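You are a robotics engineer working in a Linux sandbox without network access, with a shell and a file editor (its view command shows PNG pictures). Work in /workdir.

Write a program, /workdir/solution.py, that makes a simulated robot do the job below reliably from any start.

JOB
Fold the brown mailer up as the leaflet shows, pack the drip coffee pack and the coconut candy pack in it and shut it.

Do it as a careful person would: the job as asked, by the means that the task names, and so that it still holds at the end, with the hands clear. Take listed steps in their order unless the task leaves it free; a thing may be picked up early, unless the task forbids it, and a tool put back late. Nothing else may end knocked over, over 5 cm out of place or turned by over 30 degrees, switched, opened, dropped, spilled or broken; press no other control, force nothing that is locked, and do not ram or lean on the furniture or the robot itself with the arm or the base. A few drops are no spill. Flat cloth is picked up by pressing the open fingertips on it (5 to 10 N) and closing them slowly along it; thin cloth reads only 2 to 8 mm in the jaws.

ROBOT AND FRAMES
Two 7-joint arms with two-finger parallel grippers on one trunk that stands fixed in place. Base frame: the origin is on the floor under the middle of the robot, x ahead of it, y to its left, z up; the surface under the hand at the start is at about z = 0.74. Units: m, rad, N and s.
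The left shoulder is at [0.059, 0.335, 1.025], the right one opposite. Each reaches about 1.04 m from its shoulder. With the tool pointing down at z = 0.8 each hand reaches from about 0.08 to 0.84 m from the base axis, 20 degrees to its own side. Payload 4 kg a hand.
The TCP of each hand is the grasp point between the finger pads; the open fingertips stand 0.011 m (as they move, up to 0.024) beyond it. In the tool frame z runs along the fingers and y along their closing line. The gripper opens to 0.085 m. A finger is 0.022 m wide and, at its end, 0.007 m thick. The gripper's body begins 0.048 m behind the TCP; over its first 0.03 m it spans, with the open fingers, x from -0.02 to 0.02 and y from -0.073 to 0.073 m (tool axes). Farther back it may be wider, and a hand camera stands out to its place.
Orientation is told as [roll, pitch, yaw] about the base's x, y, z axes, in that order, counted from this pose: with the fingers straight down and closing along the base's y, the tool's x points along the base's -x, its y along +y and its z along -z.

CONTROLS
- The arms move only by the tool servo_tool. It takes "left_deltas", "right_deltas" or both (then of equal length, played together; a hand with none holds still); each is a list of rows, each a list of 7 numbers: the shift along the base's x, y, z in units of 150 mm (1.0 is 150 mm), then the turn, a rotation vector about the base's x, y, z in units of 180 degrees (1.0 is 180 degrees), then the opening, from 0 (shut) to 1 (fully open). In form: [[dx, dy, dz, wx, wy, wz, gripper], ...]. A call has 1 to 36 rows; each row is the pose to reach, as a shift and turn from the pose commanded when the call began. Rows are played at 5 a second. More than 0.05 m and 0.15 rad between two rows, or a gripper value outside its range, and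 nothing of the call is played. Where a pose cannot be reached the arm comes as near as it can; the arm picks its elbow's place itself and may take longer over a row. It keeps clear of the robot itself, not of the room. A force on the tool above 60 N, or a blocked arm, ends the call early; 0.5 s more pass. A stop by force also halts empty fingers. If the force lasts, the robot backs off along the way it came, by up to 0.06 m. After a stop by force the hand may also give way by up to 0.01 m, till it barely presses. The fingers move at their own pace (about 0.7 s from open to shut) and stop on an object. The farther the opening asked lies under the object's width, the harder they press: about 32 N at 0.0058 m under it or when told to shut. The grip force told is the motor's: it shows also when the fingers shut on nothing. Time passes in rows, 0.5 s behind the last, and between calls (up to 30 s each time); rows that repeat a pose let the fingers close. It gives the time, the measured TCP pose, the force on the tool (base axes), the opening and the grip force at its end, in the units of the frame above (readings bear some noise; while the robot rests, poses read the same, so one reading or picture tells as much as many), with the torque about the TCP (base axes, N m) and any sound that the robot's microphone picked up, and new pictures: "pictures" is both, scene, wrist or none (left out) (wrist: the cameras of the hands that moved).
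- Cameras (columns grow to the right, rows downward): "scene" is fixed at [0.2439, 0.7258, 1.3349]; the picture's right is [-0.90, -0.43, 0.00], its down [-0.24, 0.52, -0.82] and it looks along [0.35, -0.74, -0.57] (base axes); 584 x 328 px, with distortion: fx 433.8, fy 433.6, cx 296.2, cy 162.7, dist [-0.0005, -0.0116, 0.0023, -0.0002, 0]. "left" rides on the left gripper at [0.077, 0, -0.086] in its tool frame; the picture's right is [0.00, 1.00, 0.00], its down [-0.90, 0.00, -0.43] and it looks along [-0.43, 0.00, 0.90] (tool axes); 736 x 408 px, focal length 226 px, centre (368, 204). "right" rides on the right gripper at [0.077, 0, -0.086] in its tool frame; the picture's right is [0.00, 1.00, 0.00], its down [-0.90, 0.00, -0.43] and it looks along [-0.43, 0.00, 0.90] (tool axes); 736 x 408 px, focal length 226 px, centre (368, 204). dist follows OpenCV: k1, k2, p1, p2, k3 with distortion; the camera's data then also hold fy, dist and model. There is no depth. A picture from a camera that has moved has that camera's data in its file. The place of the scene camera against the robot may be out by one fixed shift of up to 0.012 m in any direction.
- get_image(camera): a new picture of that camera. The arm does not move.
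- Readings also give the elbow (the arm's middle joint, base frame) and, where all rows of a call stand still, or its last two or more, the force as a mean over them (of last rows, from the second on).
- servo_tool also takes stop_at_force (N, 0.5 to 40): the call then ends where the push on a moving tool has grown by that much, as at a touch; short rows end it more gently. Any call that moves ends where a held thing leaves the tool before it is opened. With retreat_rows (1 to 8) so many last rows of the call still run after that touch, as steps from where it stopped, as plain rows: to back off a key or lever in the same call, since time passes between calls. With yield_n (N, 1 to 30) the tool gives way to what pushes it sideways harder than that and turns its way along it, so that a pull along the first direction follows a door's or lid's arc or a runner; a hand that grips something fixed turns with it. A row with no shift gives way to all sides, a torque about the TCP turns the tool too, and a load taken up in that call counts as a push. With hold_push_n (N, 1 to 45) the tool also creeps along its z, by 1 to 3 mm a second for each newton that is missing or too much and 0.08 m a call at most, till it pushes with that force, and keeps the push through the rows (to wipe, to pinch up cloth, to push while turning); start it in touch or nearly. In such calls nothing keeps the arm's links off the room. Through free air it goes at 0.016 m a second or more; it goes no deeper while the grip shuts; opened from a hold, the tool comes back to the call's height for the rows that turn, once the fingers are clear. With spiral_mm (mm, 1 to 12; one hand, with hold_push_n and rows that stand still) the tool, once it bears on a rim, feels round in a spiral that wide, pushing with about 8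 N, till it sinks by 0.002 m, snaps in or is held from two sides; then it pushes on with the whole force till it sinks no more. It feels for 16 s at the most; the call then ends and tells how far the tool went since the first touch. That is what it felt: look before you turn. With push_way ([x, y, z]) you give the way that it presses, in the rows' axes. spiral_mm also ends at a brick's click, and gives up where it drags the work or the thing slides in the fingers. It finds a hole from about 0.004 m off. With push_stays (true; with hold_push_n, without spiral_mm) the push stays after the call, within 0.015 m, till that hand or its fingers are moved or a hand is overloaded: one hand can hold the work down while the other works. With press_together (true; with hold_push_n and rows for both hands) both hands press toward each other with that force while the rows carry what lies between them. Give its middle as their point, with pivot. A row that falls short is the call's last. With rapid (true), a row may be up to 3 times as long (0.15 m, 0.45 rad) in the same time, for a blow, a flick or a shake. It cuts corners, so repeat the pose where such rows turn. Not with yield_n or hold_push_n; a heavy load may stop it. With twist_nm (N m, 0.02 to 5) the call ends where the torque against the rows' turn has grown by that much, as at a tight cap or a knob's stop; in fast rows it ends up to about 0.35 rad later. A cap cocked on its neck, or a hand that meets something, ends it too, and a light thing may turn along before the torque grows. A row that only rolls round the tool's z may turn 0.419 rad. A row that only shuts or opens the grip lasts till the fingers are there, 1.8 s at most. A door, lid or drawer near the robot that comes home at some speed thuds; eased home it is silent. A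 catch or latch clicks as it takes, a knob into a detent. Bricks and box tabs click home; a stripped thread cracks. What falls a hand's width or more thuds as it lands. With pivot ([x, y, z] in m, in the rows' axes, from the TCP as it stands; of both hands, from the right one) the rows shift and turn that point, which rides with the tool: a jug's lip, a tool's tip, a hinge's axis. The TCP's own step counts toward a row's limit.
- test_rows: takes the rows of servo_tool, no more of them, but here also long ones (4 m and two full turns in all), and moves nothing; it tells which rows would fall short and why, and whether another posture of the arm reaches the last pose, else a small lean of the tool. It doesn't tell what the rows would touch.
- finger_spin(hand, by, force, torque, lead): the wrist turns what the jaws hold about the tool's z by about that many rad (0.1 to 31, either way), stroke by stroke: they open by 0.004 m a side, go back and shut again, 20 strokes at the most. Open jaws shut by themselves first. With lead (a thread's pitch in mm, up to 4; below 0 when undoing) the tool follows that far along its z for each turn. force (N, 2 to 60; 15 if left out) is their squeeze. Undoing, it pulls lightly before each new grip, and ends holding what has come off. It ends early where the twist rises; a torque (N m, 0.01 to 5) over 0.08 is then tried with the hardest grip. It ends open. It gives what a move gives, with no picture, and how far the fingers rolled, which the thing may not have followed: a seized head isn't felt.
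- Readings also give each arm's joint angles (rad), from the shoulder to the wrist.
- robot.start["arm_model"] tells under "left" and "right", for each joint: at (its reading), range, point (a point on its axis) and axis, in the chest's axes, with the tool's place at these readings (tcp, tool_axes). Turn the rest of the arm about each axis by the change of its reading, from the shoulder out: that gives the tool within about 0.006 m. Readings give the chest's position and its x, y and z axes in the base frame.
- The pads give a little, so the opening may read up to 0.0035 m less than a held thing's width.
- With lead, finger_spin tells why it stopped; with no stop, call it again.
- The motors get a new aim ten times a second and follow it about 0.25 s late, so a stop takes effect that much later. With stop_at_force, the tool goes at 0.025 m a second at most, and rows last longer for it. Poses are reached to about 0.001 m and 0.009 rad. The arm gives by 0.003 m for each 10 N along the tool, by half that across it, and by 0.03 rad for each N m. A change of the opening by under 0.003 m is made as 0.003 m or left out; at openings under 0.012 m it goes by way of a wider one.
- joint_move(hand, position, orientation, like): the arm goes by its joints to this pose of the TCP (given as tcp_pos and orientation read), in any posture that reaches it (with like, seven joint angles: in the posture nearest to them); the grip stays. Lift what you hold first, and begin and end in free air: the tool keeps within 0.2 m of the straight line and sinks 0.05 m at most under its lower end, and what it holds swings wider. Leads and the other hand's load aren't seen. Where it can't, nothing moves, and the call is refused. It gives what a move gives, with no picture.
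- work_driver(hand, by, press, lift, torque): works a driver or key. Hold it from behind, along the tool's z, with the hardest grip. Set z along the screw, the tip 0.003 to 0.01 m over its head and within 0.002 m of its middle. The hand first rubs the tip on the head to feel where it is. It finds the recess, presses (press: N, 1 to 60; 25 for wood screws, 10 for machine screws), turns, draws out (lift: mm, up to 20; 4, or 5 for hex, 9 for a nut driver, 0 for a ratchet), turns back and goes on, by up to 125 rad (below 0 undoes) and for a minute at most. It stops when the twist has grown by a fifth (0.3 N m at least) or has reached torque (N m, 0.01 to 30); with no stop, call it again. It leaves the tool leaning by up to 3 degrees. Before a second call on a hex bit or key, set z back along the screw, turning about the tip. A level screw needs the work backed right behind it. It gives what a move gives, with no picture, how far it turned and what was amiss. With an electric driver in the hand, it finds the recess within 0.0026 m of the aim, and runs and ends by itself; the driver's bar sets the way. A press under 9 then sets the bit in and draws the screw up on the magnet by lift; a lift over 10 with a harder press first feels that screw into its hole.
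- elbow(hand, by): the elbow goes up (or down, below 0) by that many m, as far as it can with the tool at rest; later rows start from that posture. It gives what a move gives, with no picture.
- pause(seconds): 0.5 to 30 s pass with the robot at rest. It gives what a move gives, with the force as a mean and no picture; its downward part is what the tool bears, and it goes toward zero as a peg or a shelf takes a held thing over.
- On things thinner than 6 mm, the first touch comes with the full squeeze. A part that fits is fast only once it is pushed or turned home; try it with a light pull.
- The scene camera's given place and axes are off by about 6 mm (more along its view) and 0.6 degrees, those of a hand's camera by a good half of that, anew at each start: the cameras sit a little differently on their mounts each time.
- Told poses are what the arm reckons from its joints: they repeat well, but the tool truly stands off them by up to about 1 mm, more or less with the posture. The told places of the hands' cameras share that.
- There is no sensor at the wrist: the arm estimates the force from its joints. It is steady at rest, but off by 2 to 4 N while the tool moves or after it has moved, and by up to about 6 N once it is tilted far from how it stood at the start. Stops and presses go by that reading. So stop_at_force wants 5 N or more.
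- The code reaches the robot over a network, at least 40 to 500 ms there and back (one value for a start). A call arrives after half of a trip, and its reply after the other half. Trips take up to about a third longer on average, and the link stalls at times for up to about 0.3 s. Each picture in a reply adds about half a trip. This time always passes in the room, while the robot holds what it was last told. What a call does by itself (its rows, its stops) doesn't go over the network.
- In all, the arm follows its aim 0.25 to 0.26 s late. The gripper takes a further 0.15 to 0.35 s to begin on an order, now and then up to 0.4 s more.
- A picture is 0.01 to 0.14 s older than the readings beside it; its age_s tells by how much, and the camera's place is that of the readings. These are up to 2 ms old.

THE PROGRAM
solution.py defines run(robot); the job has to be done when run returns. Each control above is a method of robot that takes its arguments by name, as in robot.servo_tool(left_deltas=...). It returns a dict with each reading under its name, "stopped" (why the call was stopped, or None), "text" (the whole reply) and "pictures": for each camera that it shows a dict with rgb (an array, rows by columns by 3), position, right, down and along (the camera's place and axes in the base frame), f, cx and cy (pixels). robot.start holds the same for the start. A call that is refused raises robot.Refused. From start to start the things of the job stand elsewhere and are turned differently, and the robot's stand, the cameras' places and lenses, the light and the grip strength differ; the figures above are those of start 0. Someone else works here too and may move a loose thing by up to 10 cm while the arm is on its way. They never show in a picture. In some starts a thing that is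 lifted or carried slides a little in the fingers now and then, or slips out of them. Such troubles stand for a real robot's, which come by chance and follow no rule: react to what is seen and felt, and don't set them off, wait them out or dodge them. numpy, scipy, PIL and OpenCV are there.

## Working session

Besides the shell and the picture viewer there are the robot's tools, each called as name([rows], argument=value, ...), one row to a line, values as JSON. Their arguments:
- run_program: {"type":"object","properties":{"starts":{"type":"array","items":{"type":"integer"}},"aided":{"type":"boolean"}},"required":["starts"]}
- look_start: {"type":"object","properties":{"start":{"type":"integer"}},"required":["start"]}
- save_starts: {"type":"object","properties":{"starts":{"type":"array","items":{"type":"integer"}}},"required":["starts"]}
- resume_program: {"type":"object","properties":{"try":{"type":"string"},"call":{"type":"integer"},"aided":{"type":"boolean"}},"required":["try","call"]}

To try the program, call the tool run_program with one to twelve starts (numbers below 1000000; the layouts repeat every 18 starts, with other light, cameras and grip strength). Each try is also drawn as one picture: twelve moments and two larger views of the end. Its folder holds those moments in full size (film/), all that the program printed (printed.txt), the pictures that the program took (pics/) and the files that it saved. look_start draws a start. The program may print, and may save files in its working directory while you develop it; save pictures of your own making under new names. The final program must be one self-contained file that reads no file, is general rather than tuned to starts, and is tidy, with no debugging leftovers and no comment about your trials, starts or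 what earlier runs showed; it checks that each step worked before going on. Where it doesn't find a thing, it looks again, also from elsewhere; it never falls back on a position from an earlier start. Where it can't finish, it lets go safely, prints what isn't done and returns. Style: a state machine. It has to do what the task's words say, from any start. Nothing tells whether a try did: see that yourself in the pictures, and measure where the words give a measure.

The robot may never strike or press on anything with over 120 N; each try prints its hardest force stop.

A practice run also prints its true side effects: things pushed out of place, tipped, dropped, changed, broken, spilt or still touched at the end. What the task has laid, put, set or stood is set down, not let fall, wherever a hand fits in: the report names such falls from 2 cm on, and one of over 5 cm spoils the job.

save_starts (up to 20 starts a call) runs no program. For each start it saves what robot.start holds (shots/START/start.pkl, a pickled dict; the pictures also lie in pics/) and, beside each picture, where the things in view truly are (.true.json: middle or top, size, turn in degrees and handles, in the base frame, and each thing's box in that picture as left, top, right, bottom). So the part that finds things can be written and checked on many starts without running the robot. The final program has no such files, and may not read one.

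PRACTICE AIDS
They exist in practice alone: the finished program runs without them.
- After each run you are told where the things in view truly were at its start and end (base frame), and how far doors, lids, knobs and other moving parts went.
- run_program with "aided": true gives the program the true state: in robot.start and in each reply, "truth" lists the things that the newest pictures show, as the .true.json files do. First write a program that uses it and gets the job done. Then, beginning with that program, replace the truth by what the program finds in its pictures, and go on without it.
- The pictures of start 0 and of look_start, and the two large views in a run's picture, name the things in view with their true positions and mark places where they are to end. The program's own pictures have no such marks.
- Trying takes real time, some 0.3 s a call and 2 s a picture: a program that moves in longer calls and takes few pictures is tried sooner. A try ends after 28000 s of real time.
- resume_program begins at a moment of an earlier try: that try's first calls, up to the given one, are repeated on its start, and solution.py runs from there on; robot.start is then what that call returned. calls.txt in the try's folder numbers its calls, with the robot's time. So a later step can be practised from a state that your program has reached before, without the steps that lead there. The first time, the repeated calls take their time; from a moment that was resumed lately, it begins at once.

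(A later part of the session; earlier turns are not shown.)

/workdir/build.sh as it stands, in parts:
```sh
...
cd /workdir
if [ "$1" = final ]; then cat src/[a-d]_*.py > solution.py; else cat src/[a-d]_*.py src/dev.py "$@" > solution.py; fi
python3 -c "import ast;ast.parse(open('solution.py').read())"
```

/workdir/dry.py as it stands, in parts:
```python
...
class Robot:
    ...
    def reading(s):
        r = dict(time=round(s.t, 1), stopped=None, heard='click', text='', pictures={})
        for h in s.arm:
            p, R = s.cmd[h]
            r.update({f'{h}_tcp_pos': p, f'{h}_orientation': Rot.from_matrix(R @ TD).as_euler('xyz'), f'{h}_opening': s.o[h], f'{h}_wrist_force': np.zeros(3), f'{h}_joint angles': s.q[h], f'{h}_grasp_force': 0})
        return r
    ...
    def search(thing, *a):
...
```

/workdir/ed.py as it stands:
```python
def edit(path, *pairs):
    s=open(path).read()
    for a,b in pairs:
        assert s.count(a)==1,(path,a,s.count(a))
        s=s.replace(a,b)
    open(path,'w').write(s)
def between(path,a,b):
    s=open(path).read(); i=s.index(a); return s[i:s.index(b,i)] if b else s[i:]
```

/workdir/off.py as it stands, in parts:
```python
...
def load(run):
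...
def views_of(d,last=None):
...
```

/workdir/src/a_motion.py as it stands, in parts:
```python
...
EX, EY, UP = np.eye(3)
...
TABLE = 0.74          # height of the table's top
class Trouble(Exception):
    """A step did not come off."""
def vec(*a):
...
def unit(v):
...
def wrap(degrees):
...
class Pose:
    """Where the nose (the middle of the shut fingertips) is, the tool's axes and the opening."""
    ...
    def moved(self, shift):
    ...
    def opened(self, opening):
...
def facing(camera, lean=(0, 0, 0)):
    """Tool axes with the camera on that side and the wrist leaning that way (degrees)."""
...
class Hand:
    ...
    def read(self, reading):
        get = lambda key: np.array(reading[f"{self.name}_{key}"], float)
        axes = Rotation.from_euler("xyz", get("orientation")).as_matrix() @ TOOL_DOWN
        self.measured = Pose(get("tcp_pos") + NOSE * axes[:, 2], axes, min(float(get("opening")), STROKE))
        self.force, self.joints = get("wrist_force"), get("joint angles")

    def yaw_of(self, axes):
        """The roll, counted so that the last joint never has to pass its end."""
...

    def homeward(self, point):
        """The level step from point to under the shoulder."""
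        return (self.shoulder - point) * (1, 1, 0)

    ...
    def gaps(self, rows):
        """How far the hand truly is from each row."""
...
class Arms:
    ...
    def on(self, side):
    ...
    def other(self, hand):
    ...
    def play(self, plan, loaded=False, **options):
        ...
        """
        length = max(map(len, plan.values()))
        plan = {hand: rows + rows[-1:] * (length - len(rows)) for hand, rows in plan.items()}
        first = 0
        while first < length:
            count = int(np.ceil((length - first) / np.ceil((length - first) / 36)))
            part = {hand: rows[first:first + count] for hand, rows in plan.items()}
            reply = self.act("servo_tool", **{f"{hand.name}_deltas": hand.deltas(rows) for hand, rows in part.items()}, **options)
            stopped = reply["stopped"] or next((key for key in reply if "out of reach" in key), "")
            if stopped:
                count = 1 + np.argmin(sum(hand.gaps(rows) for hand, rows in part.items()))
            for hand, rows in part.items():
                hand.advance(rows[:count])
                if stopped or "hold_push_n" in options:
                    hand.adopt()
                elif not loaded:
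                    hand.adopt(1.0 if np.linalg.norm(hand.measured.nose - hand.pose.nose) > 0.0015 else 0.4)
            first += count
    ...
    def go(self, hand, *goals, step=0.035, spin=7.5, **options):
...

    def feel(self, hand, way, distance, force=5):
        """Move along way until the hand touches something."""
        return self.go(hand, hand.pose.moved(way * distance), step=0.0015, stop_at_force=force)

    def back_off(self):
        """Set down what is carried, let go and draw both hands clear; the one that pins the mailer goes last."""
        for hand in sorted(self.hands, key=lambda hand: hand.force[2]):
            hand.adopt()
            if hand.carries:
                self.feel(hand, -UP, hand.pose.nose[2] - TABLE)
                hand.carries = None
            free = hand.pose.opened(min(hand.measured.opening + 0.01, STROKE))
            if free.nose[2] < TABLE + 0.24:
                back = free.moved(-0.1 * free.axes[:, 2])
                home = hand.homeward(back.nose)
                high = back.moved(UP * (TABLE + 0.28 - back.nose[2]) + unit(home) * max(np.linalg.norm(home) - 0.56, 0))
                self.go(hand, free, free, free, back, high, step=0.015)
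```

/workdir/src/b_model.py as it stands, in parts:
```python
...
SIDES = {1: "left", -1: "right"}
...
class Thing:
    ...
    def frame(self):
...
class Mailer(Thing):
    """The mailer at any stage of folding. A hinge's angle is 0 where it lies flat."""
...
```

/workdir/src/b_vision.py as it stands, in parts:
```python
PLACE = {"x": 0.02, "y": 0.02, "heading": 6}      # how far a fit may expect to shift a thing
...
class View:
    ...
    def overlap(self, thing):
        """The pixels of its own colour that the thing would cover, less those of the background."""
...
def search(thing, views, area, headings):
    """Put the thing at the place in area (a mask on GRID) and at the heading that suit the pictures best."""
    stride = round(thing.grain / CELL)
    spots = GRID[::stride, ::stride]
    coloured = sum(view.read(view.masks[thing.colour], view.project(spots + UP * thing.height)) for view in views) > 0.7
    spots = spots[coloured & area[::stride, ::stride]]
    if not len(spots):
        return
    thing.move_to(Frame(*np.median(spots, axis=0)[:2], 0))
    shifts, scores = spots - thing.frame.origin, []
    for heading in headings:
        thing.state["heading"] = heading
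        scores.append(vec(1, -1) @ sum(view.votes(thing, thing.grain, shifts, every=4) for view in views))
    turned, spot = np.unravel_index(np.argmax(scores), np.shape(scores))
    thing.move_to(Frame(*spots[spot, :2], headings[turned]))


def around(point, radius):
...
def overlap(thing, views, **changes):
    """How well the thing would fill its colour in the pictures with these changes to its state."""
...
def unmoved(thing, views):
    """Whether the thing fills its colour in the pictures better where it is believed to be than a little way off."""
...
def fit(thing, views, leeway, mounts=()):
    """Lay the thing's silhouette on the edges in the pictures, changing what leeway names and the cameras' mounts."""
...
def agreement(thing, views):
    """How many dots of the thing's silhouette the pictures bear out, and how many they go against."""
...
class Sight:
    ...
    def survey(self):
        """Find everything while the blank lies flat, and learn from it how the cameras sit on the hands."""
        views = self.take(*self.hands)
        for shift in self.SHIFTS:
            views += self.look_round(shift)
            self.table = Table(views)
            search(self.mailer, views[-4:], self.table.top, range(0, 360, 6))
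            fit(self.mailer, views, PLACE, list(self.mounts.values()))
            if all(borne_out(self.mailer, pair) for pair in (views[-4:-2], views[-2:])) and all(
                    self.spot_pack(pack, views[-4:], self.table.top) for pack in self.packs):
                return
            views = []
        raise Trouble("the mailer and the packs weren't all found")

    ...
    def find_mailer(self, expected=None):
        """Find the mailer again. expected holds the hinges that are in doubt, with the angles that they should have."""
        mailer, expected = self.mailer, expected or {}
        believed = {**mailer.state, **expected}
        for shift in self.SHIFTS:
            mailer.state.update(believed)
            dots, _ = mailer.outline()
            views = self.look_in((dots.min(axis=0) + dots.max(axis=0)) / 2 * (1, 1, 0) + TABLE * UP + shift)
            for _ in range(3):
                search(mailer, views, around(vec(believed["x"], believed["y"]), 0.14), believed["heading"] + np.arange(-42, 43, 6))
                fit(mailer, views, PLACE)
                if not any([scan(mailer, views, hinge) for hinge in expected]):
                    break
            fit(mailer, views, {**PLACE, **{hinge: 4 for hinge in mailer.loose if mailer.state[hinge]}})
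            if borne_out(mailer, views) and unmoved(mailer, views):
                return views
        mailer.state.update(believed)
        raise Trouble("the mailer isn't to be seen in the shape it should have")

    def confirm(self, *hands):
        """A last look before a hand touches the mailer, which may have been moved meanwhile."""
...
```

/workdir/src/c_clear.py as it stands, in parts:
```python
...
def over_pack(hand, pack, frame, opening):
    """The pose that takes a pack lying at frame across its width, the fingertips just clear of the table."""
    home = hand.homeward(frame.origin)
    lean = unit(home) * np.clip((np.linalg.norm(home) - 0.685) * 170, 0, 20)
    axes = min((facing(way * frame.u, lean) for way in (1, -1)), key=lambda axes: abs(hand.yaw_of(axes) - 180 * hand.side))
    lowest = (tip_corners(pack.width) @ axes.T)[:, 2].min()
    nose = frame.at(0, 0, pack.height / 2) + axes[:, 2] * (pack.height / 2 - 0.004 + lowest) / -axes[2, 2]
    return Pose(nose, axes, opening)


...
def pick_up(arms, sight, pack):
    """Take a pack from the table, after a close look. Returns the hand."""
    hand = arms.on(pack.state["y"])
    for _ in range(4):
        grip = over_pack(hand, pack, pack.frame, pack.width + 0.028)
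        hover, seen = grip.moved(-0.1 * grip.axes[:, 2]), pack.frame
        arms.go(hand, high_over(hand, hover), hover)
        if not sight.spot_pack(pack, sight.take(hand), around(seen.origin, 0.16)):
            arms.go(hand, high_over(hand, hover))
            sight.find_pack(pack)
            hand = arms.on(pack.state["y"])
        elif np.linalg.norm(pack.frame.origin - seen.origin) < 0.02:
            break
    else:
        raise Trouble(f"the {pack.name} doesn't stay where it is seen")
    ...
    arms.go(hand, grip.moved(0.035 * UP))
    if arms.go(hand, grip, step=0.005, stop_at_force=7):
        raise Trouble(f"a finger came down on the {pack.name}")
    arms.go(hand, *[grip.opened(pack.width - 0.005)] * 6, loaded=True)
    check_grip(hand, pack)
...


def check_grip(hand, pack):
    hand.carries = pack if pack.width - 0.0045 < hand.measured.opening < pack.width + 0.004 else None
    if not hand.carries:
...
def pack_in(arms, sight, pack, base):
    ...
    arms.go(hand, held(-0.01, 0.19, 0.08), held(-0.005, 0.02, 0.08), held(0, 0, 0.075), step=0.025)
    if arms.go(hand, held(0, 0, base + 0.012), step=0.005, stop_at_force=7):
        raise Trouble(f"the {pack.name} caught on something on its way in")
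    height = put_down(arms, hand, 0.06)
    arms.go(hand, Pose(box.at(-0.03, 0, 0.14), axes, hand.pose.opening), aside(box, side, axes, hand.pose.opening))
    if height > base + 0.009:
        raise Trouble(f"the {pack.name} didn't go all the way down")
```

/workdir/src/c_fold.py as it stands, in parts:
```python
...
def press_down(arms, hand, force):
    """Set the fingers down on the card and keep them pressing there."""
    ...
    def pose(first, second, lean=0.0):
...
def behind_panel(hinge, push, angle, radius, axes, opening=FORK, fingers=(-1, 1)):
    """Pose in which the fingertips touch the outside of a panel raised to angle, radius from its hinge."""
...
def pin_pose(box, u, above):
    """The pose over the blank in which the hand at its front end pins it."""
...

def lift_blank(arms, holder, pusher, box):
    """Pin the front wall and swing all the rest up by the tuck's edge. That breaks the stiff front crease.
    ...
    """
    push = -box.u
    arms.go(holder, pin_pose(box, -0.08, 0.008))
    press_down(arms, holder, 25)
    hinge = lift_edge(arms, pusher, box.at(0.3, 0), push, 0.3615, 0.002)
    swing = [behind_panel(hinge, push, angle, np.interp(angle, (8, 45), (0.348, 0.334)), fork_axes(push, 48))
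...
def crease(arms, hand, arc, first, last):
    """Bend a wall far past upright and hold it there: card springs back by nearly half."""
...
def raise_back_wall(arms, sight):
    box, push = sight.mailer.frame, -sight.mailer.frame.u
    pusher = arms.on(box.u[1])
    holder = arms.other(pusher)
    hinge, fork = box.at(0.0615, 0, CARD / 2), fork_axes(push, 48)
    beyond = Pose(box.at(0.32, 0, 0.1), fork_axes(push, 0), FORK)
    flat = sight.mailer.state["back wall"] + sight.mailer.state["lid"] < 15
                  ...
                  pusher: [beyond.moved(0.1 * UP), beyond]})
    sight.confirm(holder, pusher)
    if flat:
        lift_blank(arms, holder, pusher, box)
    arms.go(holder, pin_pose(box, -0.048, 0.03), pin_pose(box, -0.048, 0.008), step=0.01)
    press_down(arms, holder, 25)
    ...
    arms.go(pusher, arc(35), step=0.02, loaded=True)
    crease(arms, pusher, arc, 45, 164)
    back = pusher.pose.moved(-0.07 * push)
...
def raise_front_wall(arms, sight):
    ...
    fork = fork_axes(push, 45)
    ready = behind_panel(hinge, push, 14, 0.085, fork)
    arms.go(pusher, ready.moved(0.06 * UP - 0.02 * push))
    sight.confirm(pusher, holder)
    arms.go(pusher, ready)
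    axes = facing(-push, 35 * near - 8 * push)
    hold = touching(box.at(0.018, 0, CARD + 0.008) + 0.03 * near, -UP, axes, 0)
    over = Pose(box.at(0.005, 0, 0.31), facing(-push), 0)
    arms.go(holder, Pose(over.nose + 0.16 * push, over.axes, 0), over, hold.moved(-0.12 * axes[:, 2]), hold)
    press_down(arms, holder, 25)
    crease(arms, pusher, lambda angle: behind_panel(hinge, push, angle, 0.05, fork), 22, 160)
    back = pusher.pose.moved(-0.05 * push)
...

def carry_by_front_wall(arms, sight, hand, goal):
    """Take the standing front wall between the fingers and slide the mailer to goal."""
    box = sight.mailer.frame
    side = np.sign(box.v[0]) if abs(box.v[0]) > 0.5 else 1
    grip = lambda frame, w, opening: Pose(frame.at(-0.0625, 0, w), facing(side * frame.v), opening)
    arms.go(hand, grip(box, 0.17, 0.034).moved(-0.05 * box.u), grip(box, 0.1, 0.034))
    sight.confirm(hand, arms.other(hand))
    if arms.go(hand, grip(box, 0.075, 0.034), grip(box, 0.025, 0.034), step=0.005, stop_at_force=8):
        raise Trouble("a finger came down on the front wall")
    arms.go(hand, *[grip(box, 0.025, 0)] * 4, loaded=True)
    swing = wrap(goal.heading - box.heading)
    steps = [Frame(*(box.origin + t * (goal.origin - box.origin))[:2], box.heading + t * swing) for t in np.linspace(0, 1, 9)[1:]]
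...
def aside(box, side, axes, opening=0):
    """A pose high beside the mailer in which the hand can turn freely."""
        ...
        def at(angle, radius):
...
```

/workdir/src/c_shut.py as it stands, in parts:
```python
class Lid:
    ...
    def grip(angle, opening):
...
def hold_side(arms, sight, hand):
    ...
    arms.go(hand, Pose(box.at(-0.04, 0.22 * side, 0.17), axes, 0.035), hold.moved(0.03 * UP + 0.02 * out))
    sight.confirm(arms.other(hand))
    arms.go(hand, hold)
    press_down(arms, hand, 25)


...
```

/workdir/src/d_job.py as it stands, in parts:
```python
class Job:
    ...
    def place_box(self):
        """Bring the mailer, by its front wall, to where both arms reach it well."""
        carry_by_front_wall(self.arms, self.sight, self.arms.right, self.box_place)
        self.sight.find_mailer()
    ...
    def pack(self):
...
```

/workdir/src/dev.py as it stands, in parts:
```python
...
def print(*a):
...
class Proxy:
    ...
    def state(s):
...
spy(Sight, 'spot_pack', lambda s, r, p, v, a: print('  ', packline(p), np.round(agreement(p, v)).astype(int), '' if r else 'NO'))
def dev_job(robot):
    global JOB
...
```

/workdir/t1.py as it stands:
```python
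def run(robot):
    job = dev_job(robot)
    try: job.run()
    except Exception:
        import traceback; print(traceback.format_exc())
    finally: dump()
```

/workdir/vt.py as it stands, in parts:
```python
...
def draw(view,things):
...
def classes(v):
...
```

View /workdir/v/m.png

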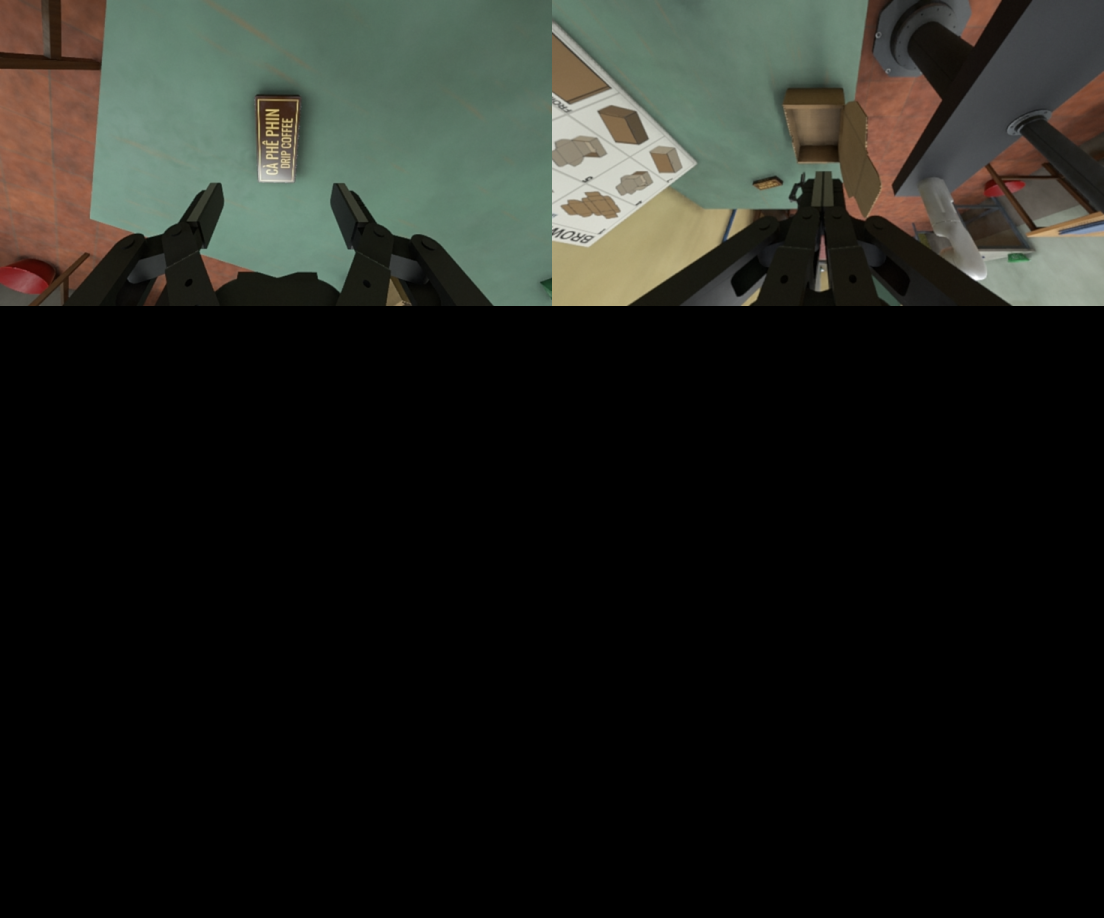

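```bash
cd /workdir; cat > o1.py <<'E'
from off import *
import collections
M=collections.defaultdict(list)
for run in ('042_start1','042_start11','042_start3','042_start2'):
    k=0
    for d in load(run):
        m=Mailer(); m.state.update(d['before'])
        if d['kind']=='confirm' and d['before']['back wall']>0 or d['kind']=='confirm' and abs(wrap(d['before']['heading']-90))<7:
            k+=1
            for i,v in enumerate(views_of(d)):
                here=overlap(m,[v]); M[k,i].append(int(min(here-overlap(m,[v],**{a:m.state[a]+w*s}) for a,s in (("x", 0.02), ("y", 0.02), ("heading", 10)) for w in (1,-1))))
        if d['kind']=='find_mailer' and len(d['pics'])>2:
            V=views_of(d)[:2]; m.state.update(d['after']); a0=agreement(m,V).round(); u0=unmoved(m,V)
            m.state.update({**d['before'],**(d['args'] or {})}); b=dict(m.state)
            search(m,V,around(m.frame.origin,.14),b['heading']+np.arange(-42,43,6)); s1=np.round([m.state[k]-b[k] for k in('x','y','heading')],3); fit(m,V,PLACE)
            print(run,d['n'],'final state on first views',a0,u0,'search',s1,'fit',np.round([m.state[k]-b[k] for k in('x','y','heading')],3),agreement(m,V).round())
print({k:v for k,v in M.items()})
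E
python3 o1.py
```

```text
042_start1 255 final state on first views [550.  39.] True search [-3.9e-02 -2.7e-02  3.0e+01] fit [-3.2000e-02 -1.4000e-02  3.2396e+01] [184. 299.]
042_start1 298 final state on first views [564.  21.] True search [-3.e-02  9.e-03 -3.e+01] fit [-2.8000e-02  4.0000e-03 -2.8678e+01] [187. 360.]
042_start11 270 final state on first views [587.  31.] True search [-3.0e-02 -1.3e-02  3.0e+01] fit [-2.8000e-02 -1.4000e-02  3.1168e+01] [184. 366.]
042_start11 316 final state on first views [596.  11.] True search [-3.3e-02 -1.0e-03 -3.0e+01] fit [-2.5000e-02  7.0000e-03 -2.7651e+01] [206. 371.]
042_start3 257 final state on first views [575.  39.] True search [-3.8e-02  1.3e-02 -3.6e+01] fit [-2.8000e-02  1.5000e-02 -2.9798e+01] [207. 383.]
042_start3 282 final state on first views [593.  13.] True search [-2.7e-02  1.2e-02 -3.0e+01] fit [-2.1000e-02  1.5000e-02 -2.7231e+01] [229. 318.]
042_start3 303 final state on first views [582.  15.] True search [-3.1e-02 -1.0e-03  3.0e+01] fit [-2.5000e-02 -5.0000e-03  2.7497e+01] [177. 363.]
042_start2 250 final state on first views [329.  19.] True search [-1.3e-02  9.8e-02 -3.0e+01] fit [-9.0000e-03  8.7000e-02 -2.7848e+01] [ 55. 419.]
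{(1, 0): [6468, 6731, 8475, 8126], (1, 1): [2698, 2663, 2808, 2868], (2, 0): [245, 308, 403, 277], (2, 1): [2591, 2697, 2697, 2511], (3, 0): [1984, 3223, 3483, 3075], (3, 1): [2405, 2430, 2477, 2306], (4, 0): [7652, 5956, 7957, 6049], (4, 1): [2971, 2869, 2898, 3573], (5, 0): [3645, 4495, 4853, 4915], (5, 1): [2982, 3015, 3090, 3032], (6, 0): [6018, 6034, 5892, 5481], (6, 1): [2541, 2573, 2776, 3001], (7, 0): [3518, 4275, 4104, 3647], (7, 1): [433, 278, 390, 398], (8, 0): [4531, 5109, 4980, 4333], (8, 1): [1644, 962, 1602, 979], (9, 0): [1451, 1356, 1480, 1791], (10, 0): [1518, 1482, 1634], (11, 0): [939, 1299, 1499], (11, 1): [1425, 1440, 1549], (12, 0): [1273, 1770, 1344], (12, 1): [1136, 1132, 1242], (13, 0): [1085, 696, 1101]}
```

```bash
cd /workdir && cat > o2.py <<'E'
from off import *
D=[d for d in load('042_start3') if d['kind']=='confirm' and d['before']['back wall']>0]
rows=[]
for k,i in ((3,1),(5,1),(0,0)):
    d=D[k]; m=Mailer(); m.state.update(d['before']); v=views_of(d)[i]; here=overlap(m,[v])
    print(d['n'],[int(here-overlap(m,[v],**{a:m.state[a]+w*s})) for a,s in (("x", 0.02), ("y", 0.02), ("heading", 10)) for w in (1,-1)])
    rows.append(np.hstack([draw(v,[m]),classes(v)]))
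cv2.imwrite('v/m.png',cv2.resize(np.vstack(rows),None,fx=.7,fy=.7,interpolation=cv2.INTER_AREA))
E
python3 o2.py
```

```text
130 [7158, 6076, 4176, 3090, 6283, 7182]
156 [1526, 5124, 390, 3809, 4269, 4216]
83 [1236, 403, 647, 1523, 2233, 2228]
```

View /workdir/v/m.png

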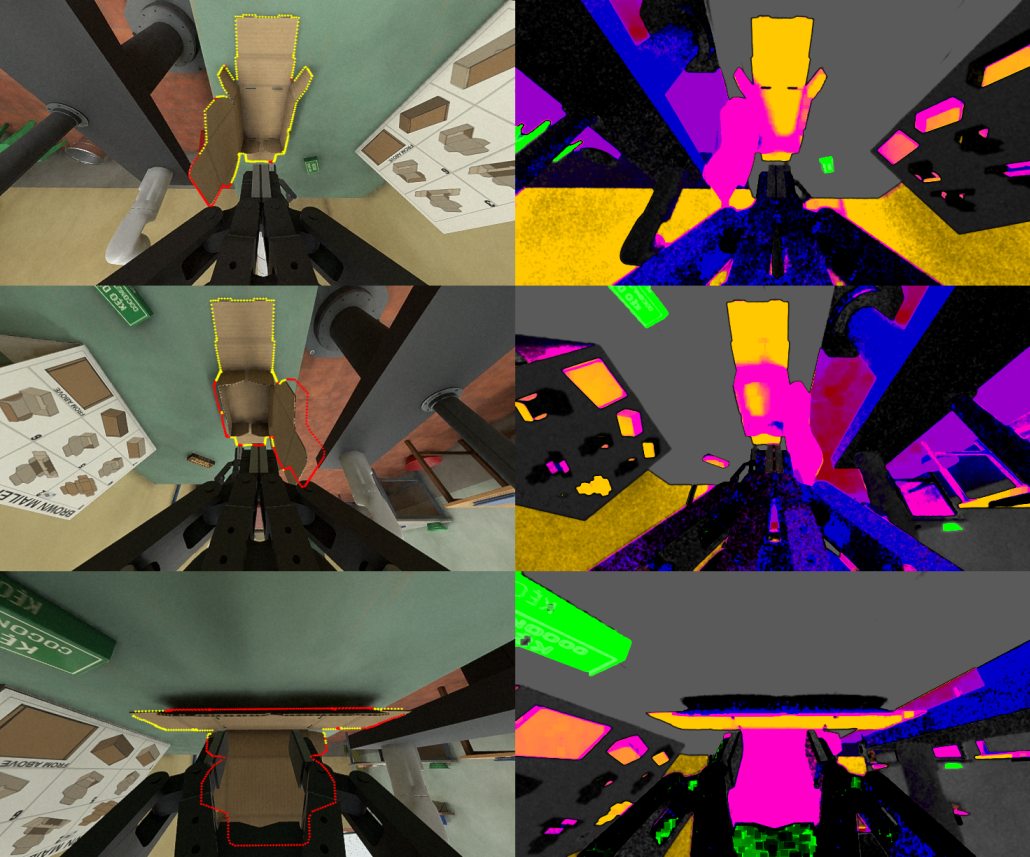

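```bash
cd /workdir && python3 - <<'E'
from ed import *
edit('src/a_motion.py',
('''        self.force, self.joints = get("wrist_force"), get("joint angles")
''','''        self.force, self.squeeze, self.joints = get("wrist_force"), get("grasp_force"), get("joint angles")
'''),
('''            stopped = reply["stopped"] or next((key for key in reply if "out of reach" in key), "")
''','''            short = any(hand.gaps(rows)[-1] > 0.02 for hand, rows in part.items())
            stopped = reply["stopped"] or next((key for key in reply if "out of reach" in key and short), "")
'''),
('''            if free.nose[2] < TABLE + 0.24:
                back = free.moved(-0.1 * free.axes[:, 2])
                home = hand.homeward(back.nose)
                high = back.moved(UP * (TABLE + 0.28 - back.nose[2]) + unit(home) * max(np.linalg.norm(home) - 0.56, 0))
''','''            if free.nose[2] < TABLE + 0.24:
                back = free.moved(-0.1 * free.axes[:, 2])
                home = hand.homeward(back.nose)
                high = back.moved(UP * (TABLE + 0.28 - back.nose[2]) + unit(home) * max(np.linalg.norm(home) - 0.54, 0))
'''),
('''    def feel(self, hand''','''    def steal(self, hand, *goals):
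        """Go slowly where nothing should be in the way, and stop if something is."""
        if self.go(hand, *goals, step=0.005, stop_at_force=8):
            raise Trouble(f"the {hand.name} hand met something on its way")

    def feel(self, hand'''.replace('steal','creep')))
edit('src/b_vision.py',
('''    spots = spots[coloured & area[::stride, ::stride]]
''','''    coloured = cv2.morphologyEx(coloured.astype(np.uint8), cv2.MORPH_CLOSE, np.ones((9, 9), np.uint8)) > 0
    spots = spots[coloured & area[::stride, ::stride]]
'''),
('''        for shift in self.SHIFTS:
            mailer.state.update(believed)
''','''        for shift, radius in zip(self.SHIFTS, (0.14, 0.25, 0.4)):
            mailer.state.update(believed)
'''),
('''around(vec(believed["x"], believed["y"]), 0.14)''','''around(vec(believed["x"], believed["y"]), radius)'''))
edit('src/c_clear.py',
('''    if arms.go(hand, grip, step=0.005, stop_at_force=7):
        raise Trouble(f"a finger came down on the {pack.name}")
''','''    arms.creep(hand, grip)
'''),
('''pack if pack.width - 0.0045 < hand.measured.opening < pack.width + 0.004 else None''','''pack if hand.squeeze > 5 and hand.measured.opening < pack.width + 0.004 else None'''),
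('''    if arms.go(hand, held(0, 0, base + 0.012), step=0.005, stop_at_force=7):
        raise Trouble(f"the {pack.name} caught on something on its way in")
''','''    arms.creep(hand, held(0, 0, base + 0.012))
'''),
('''    arms.go(hand, Pose(box.at(-0.03, 0, 0.14), axes, hand.pose.opening), aside(box, side, axes, hand.pose.opening))
''','''    arms.go(hand, Pose(box.at(-0.015, 0, 0.13), axes, hand.pose.opening))
    sight.confirm(hand)
    arms.go(hand, aside(box, side, axes, hand.pose.opening))
'''))
edit('src/c_fold.py',
('''def lift_blank(arms, holder, pusher, box):''','''def lift_blank(arms, sight, holder, pusher):'''),
('''    push = -box.u
    arms.go(holder, pin_pose(box, -0.08, 0.008))
    press_down(arms, holder, 25)
''','''    box, push = sight.mailer.frame, -sight.mailer.frame.u
    arms.go(holder, pin_pose(box, -0.08, 0.008))
    press_down(arms, holder, 25)
    sight.confirm(pusher)
'''),
('''    sight.confirm(holder, pusher)
    if flat:
        lift_blank(arms, holder, pusher, box)
''','''    sight.confirm(holder)
    if flat:
        lift_blank(arms, sight, holder, pusher)
'''),
('crease(arms, pusher, arc, 45, 164)','crease(arms, pusher, arc, 45, 162)'),
('''    ready = behind_panel(hinge, push, 14, 0.085, fork)
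    arms.go(pusher, ready.moved(0.06 * UP - 0.02 * push))
    sight.confirm(pusher, holder)
    arms.go(pusher, ready)
''',''),
('''over, hold.moved(-0.12 * axes[:, 2]), hold)
    press_down(arms, holder, 25)
''','''over, hold.moved(-0.12 * axes[:, 2]))
    arms.creep(holder, hold)
    press_down(arms, holder, 25)
    sight.confirm(pusher)
    ready = behind_panel(hinge, push, 14, 0.085, fork)
    arms.go(pusher, ready.moved(0.06 * UP - 0.02 * push), ready)
'''),
('''def carry_by_front_wall(arms, sight, hand, goal):''','''def carry_by_front_wall(arms, sight, goal):'''),
('''    side = np.sign(box.v[0]) if abs(box.v[0]) > 0.5 else 1
''','''    hand = arms.on(box.at(-0.0625, 0)[1] - 0.08)
    side = min(SIDES, key=lambda side: max(hand.wrung(facing(side * frame.v)) for frame in (box, goal)))
'''),
('''    sight.confirm(hand, arms.other(hand))
    if arms.go(hand, grip(box, 0.075, 0.034), grip(box, 0.025, 0.034), step=0.005, stop_at_force=8):
        raise Trouble("a finger came down on the front wall")
    arms.go(hand, *[grip(box, 0.025, 0)] * 4, loaded=True)
''','''    sight.confirm(hand)
    arms.creep(hand, grip(box, 0.025, 0.034))
    arms.go(hand, *[grip(box, 0.025, 0)] * 4, loaded=True)
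    sight.confirm(arms.other(hand))
'''),
('''    sight.confirm(hand, arms.other(hand))
    arms.go(hand, hold.moved(-0.02 * axes[:, 2]), hold)
    press_down(arms, hand, 22)
''','''    sight.confirm(hand)
    arms.creep(hand, hold.moved(-0.02 * axes[:, 2]), hold)
    press_down(arms, hand, 22)
    sight.confirm(arms.other(hand))
'''),
('''    sight.confirm(hand, arms.other(hand))
    arms.go(hand, over)
    arms.feel(hand, -UP, 0.024, force=14)
''','''    sight.confirm(hand)
    arms.creep(hand, over)
    arms.feel(hand, -UP, 0.024, force=14)
    sight.mailer.state.update({"front wall": 89, "back wall": 89})
'''))
edit('src/a_motion.py',('''    def homeward(''','''    def wrung(self, axes):
        """How far these axes roll the last joint from the middle of its range."""
        return abs(self.yaw_of(axes) - 180 * self.side)

    def homeward('''))
edit('src/c_clear.py',('key=lambda axes: abs(hand.yaw_of(axes) - 180 * hand.side))','key=hand.wrung)'))
edit('src/c_shut.py',
('''    sight.confirm(hand, arms.other(hand))
    if arms.go(hand, grip, step=0.005, stop_at_force=8):
        raise Trouble("a finger came down on the front wall")
    arms.go(hand, *[grip.opened(0)] * 5, loaded=True)
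''','''    sight.confirm(hand)
    arms.creep(hand, grip)
    arms.go(hand, *[grip.opened(0)] * 5, loaded=True)
    sight.confirm(arms.other(hand))
'''),
('''    sight.confirm(arms.other(hand))
    arms.go(hand, hold)
    press_down(arms, hand, 25)
''','''    arms.creep(hand, hold)
    press_down(arms, hand, 25)
    sight.confirm(arms.other(hand))
'''))
edit('src/d_job.py',('self.sight, self.arms.right, self.box_place)','self.sight, self.box_place)'))
edit('dry.py',("f'{h}_grasp_force': 0","f'{h}_grasp_force': 20"))
edit('src/dev.py',("def dev_job(robot):","""_cg = check_grip
def check_grip(hand, pack):
    print(f"   grip {hand.measured.opening*1000:.1f} {hand.squeeze}"); _cg(hand, pack)
_pd = put_down
def put_down(*a):
    h = _pd(*a); print(f"   rest {h*1000:.1f}"); return h
def dev_job(robot):"""))
E
python3 dry.py 5 | grep -v 9000; ./build.sh t1.py
```

```text
survey         t=    9 err=0 margin=0.50(l6) j6=1.35 gap=281 low=343 stand=385
clear_table    t=   42 err=0 margin=0.50(l6) j6=0.98 gap=299 low=100 stand=302
place_blank    t=   64 err=0 margin=0.38(l7) j6=0.60 gap=79 low=96 stand=260
place_blank    t=   80 err=0 margin=0.59(r6) j6=0.71 gap=181 low=96 stand=291
place_blank    t=   96 err=0 margin=0.57(r6) j6=0.69 gap=174 low=96 stand=279
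back_wall      t=  188 err=0 margin=0.53(r6) j6=0.51 gap=39 low=12 stand=245
front_wall     t=  260 err=0 margin=0.10(l6) j6=0.97 gap=13 low=10 stand=192
place_box      t=  283 err=0 margin=0.58(r6) j6=0.99 gap=91 low=129 stand=298
ears           t=  339 err=0 margin=0.36(r6) j6=0.61 gap=70 low=44 stand=286
ears           t=  394 err=0 margin=0.49(l6) j6=0.56 gap=70 low=44 stand=219
sides          t=  475 err=0 margin=0.65(r6) j6=0.61 gap=33 low=24 stand=265
sides          t=  546 err=0 margin=0.65(l6) j6=0.51 gap=33 low=24 stand=153
pack           t=  581 err=0 margin=0.57(l7) j6=0.92 gap=126 low=104 stand=254
pack           t=  616 err=0 margin=0.54(r6) j6=0.89 gap=126 low=105 stand=293
flaps          t=  678 err=0 margin=0.33(l2) j6=0.61 gap=31 low=88 stand=-23
flaps          t=  724 err=0 margin=0.00(r7) j6=0.51 gap=31 low=88 stand=190
shut           t=  811 err=0 margin=0.31(l2) j6=0.73 gap=70 low=61 stand=80
```

```bash
cd /workdir && wc -l src/*.py solution.py
```

```text
   270 src/a_motion.py
   126 src/b_model.py
   298 src/b_vision.py
   151 src/c_clear.py
   307 src/c_fold.py
   149 src/c_shut.py
   195 src/d_job.py
   117 src/dev.py
  1619 solution.py
  3232 total
```

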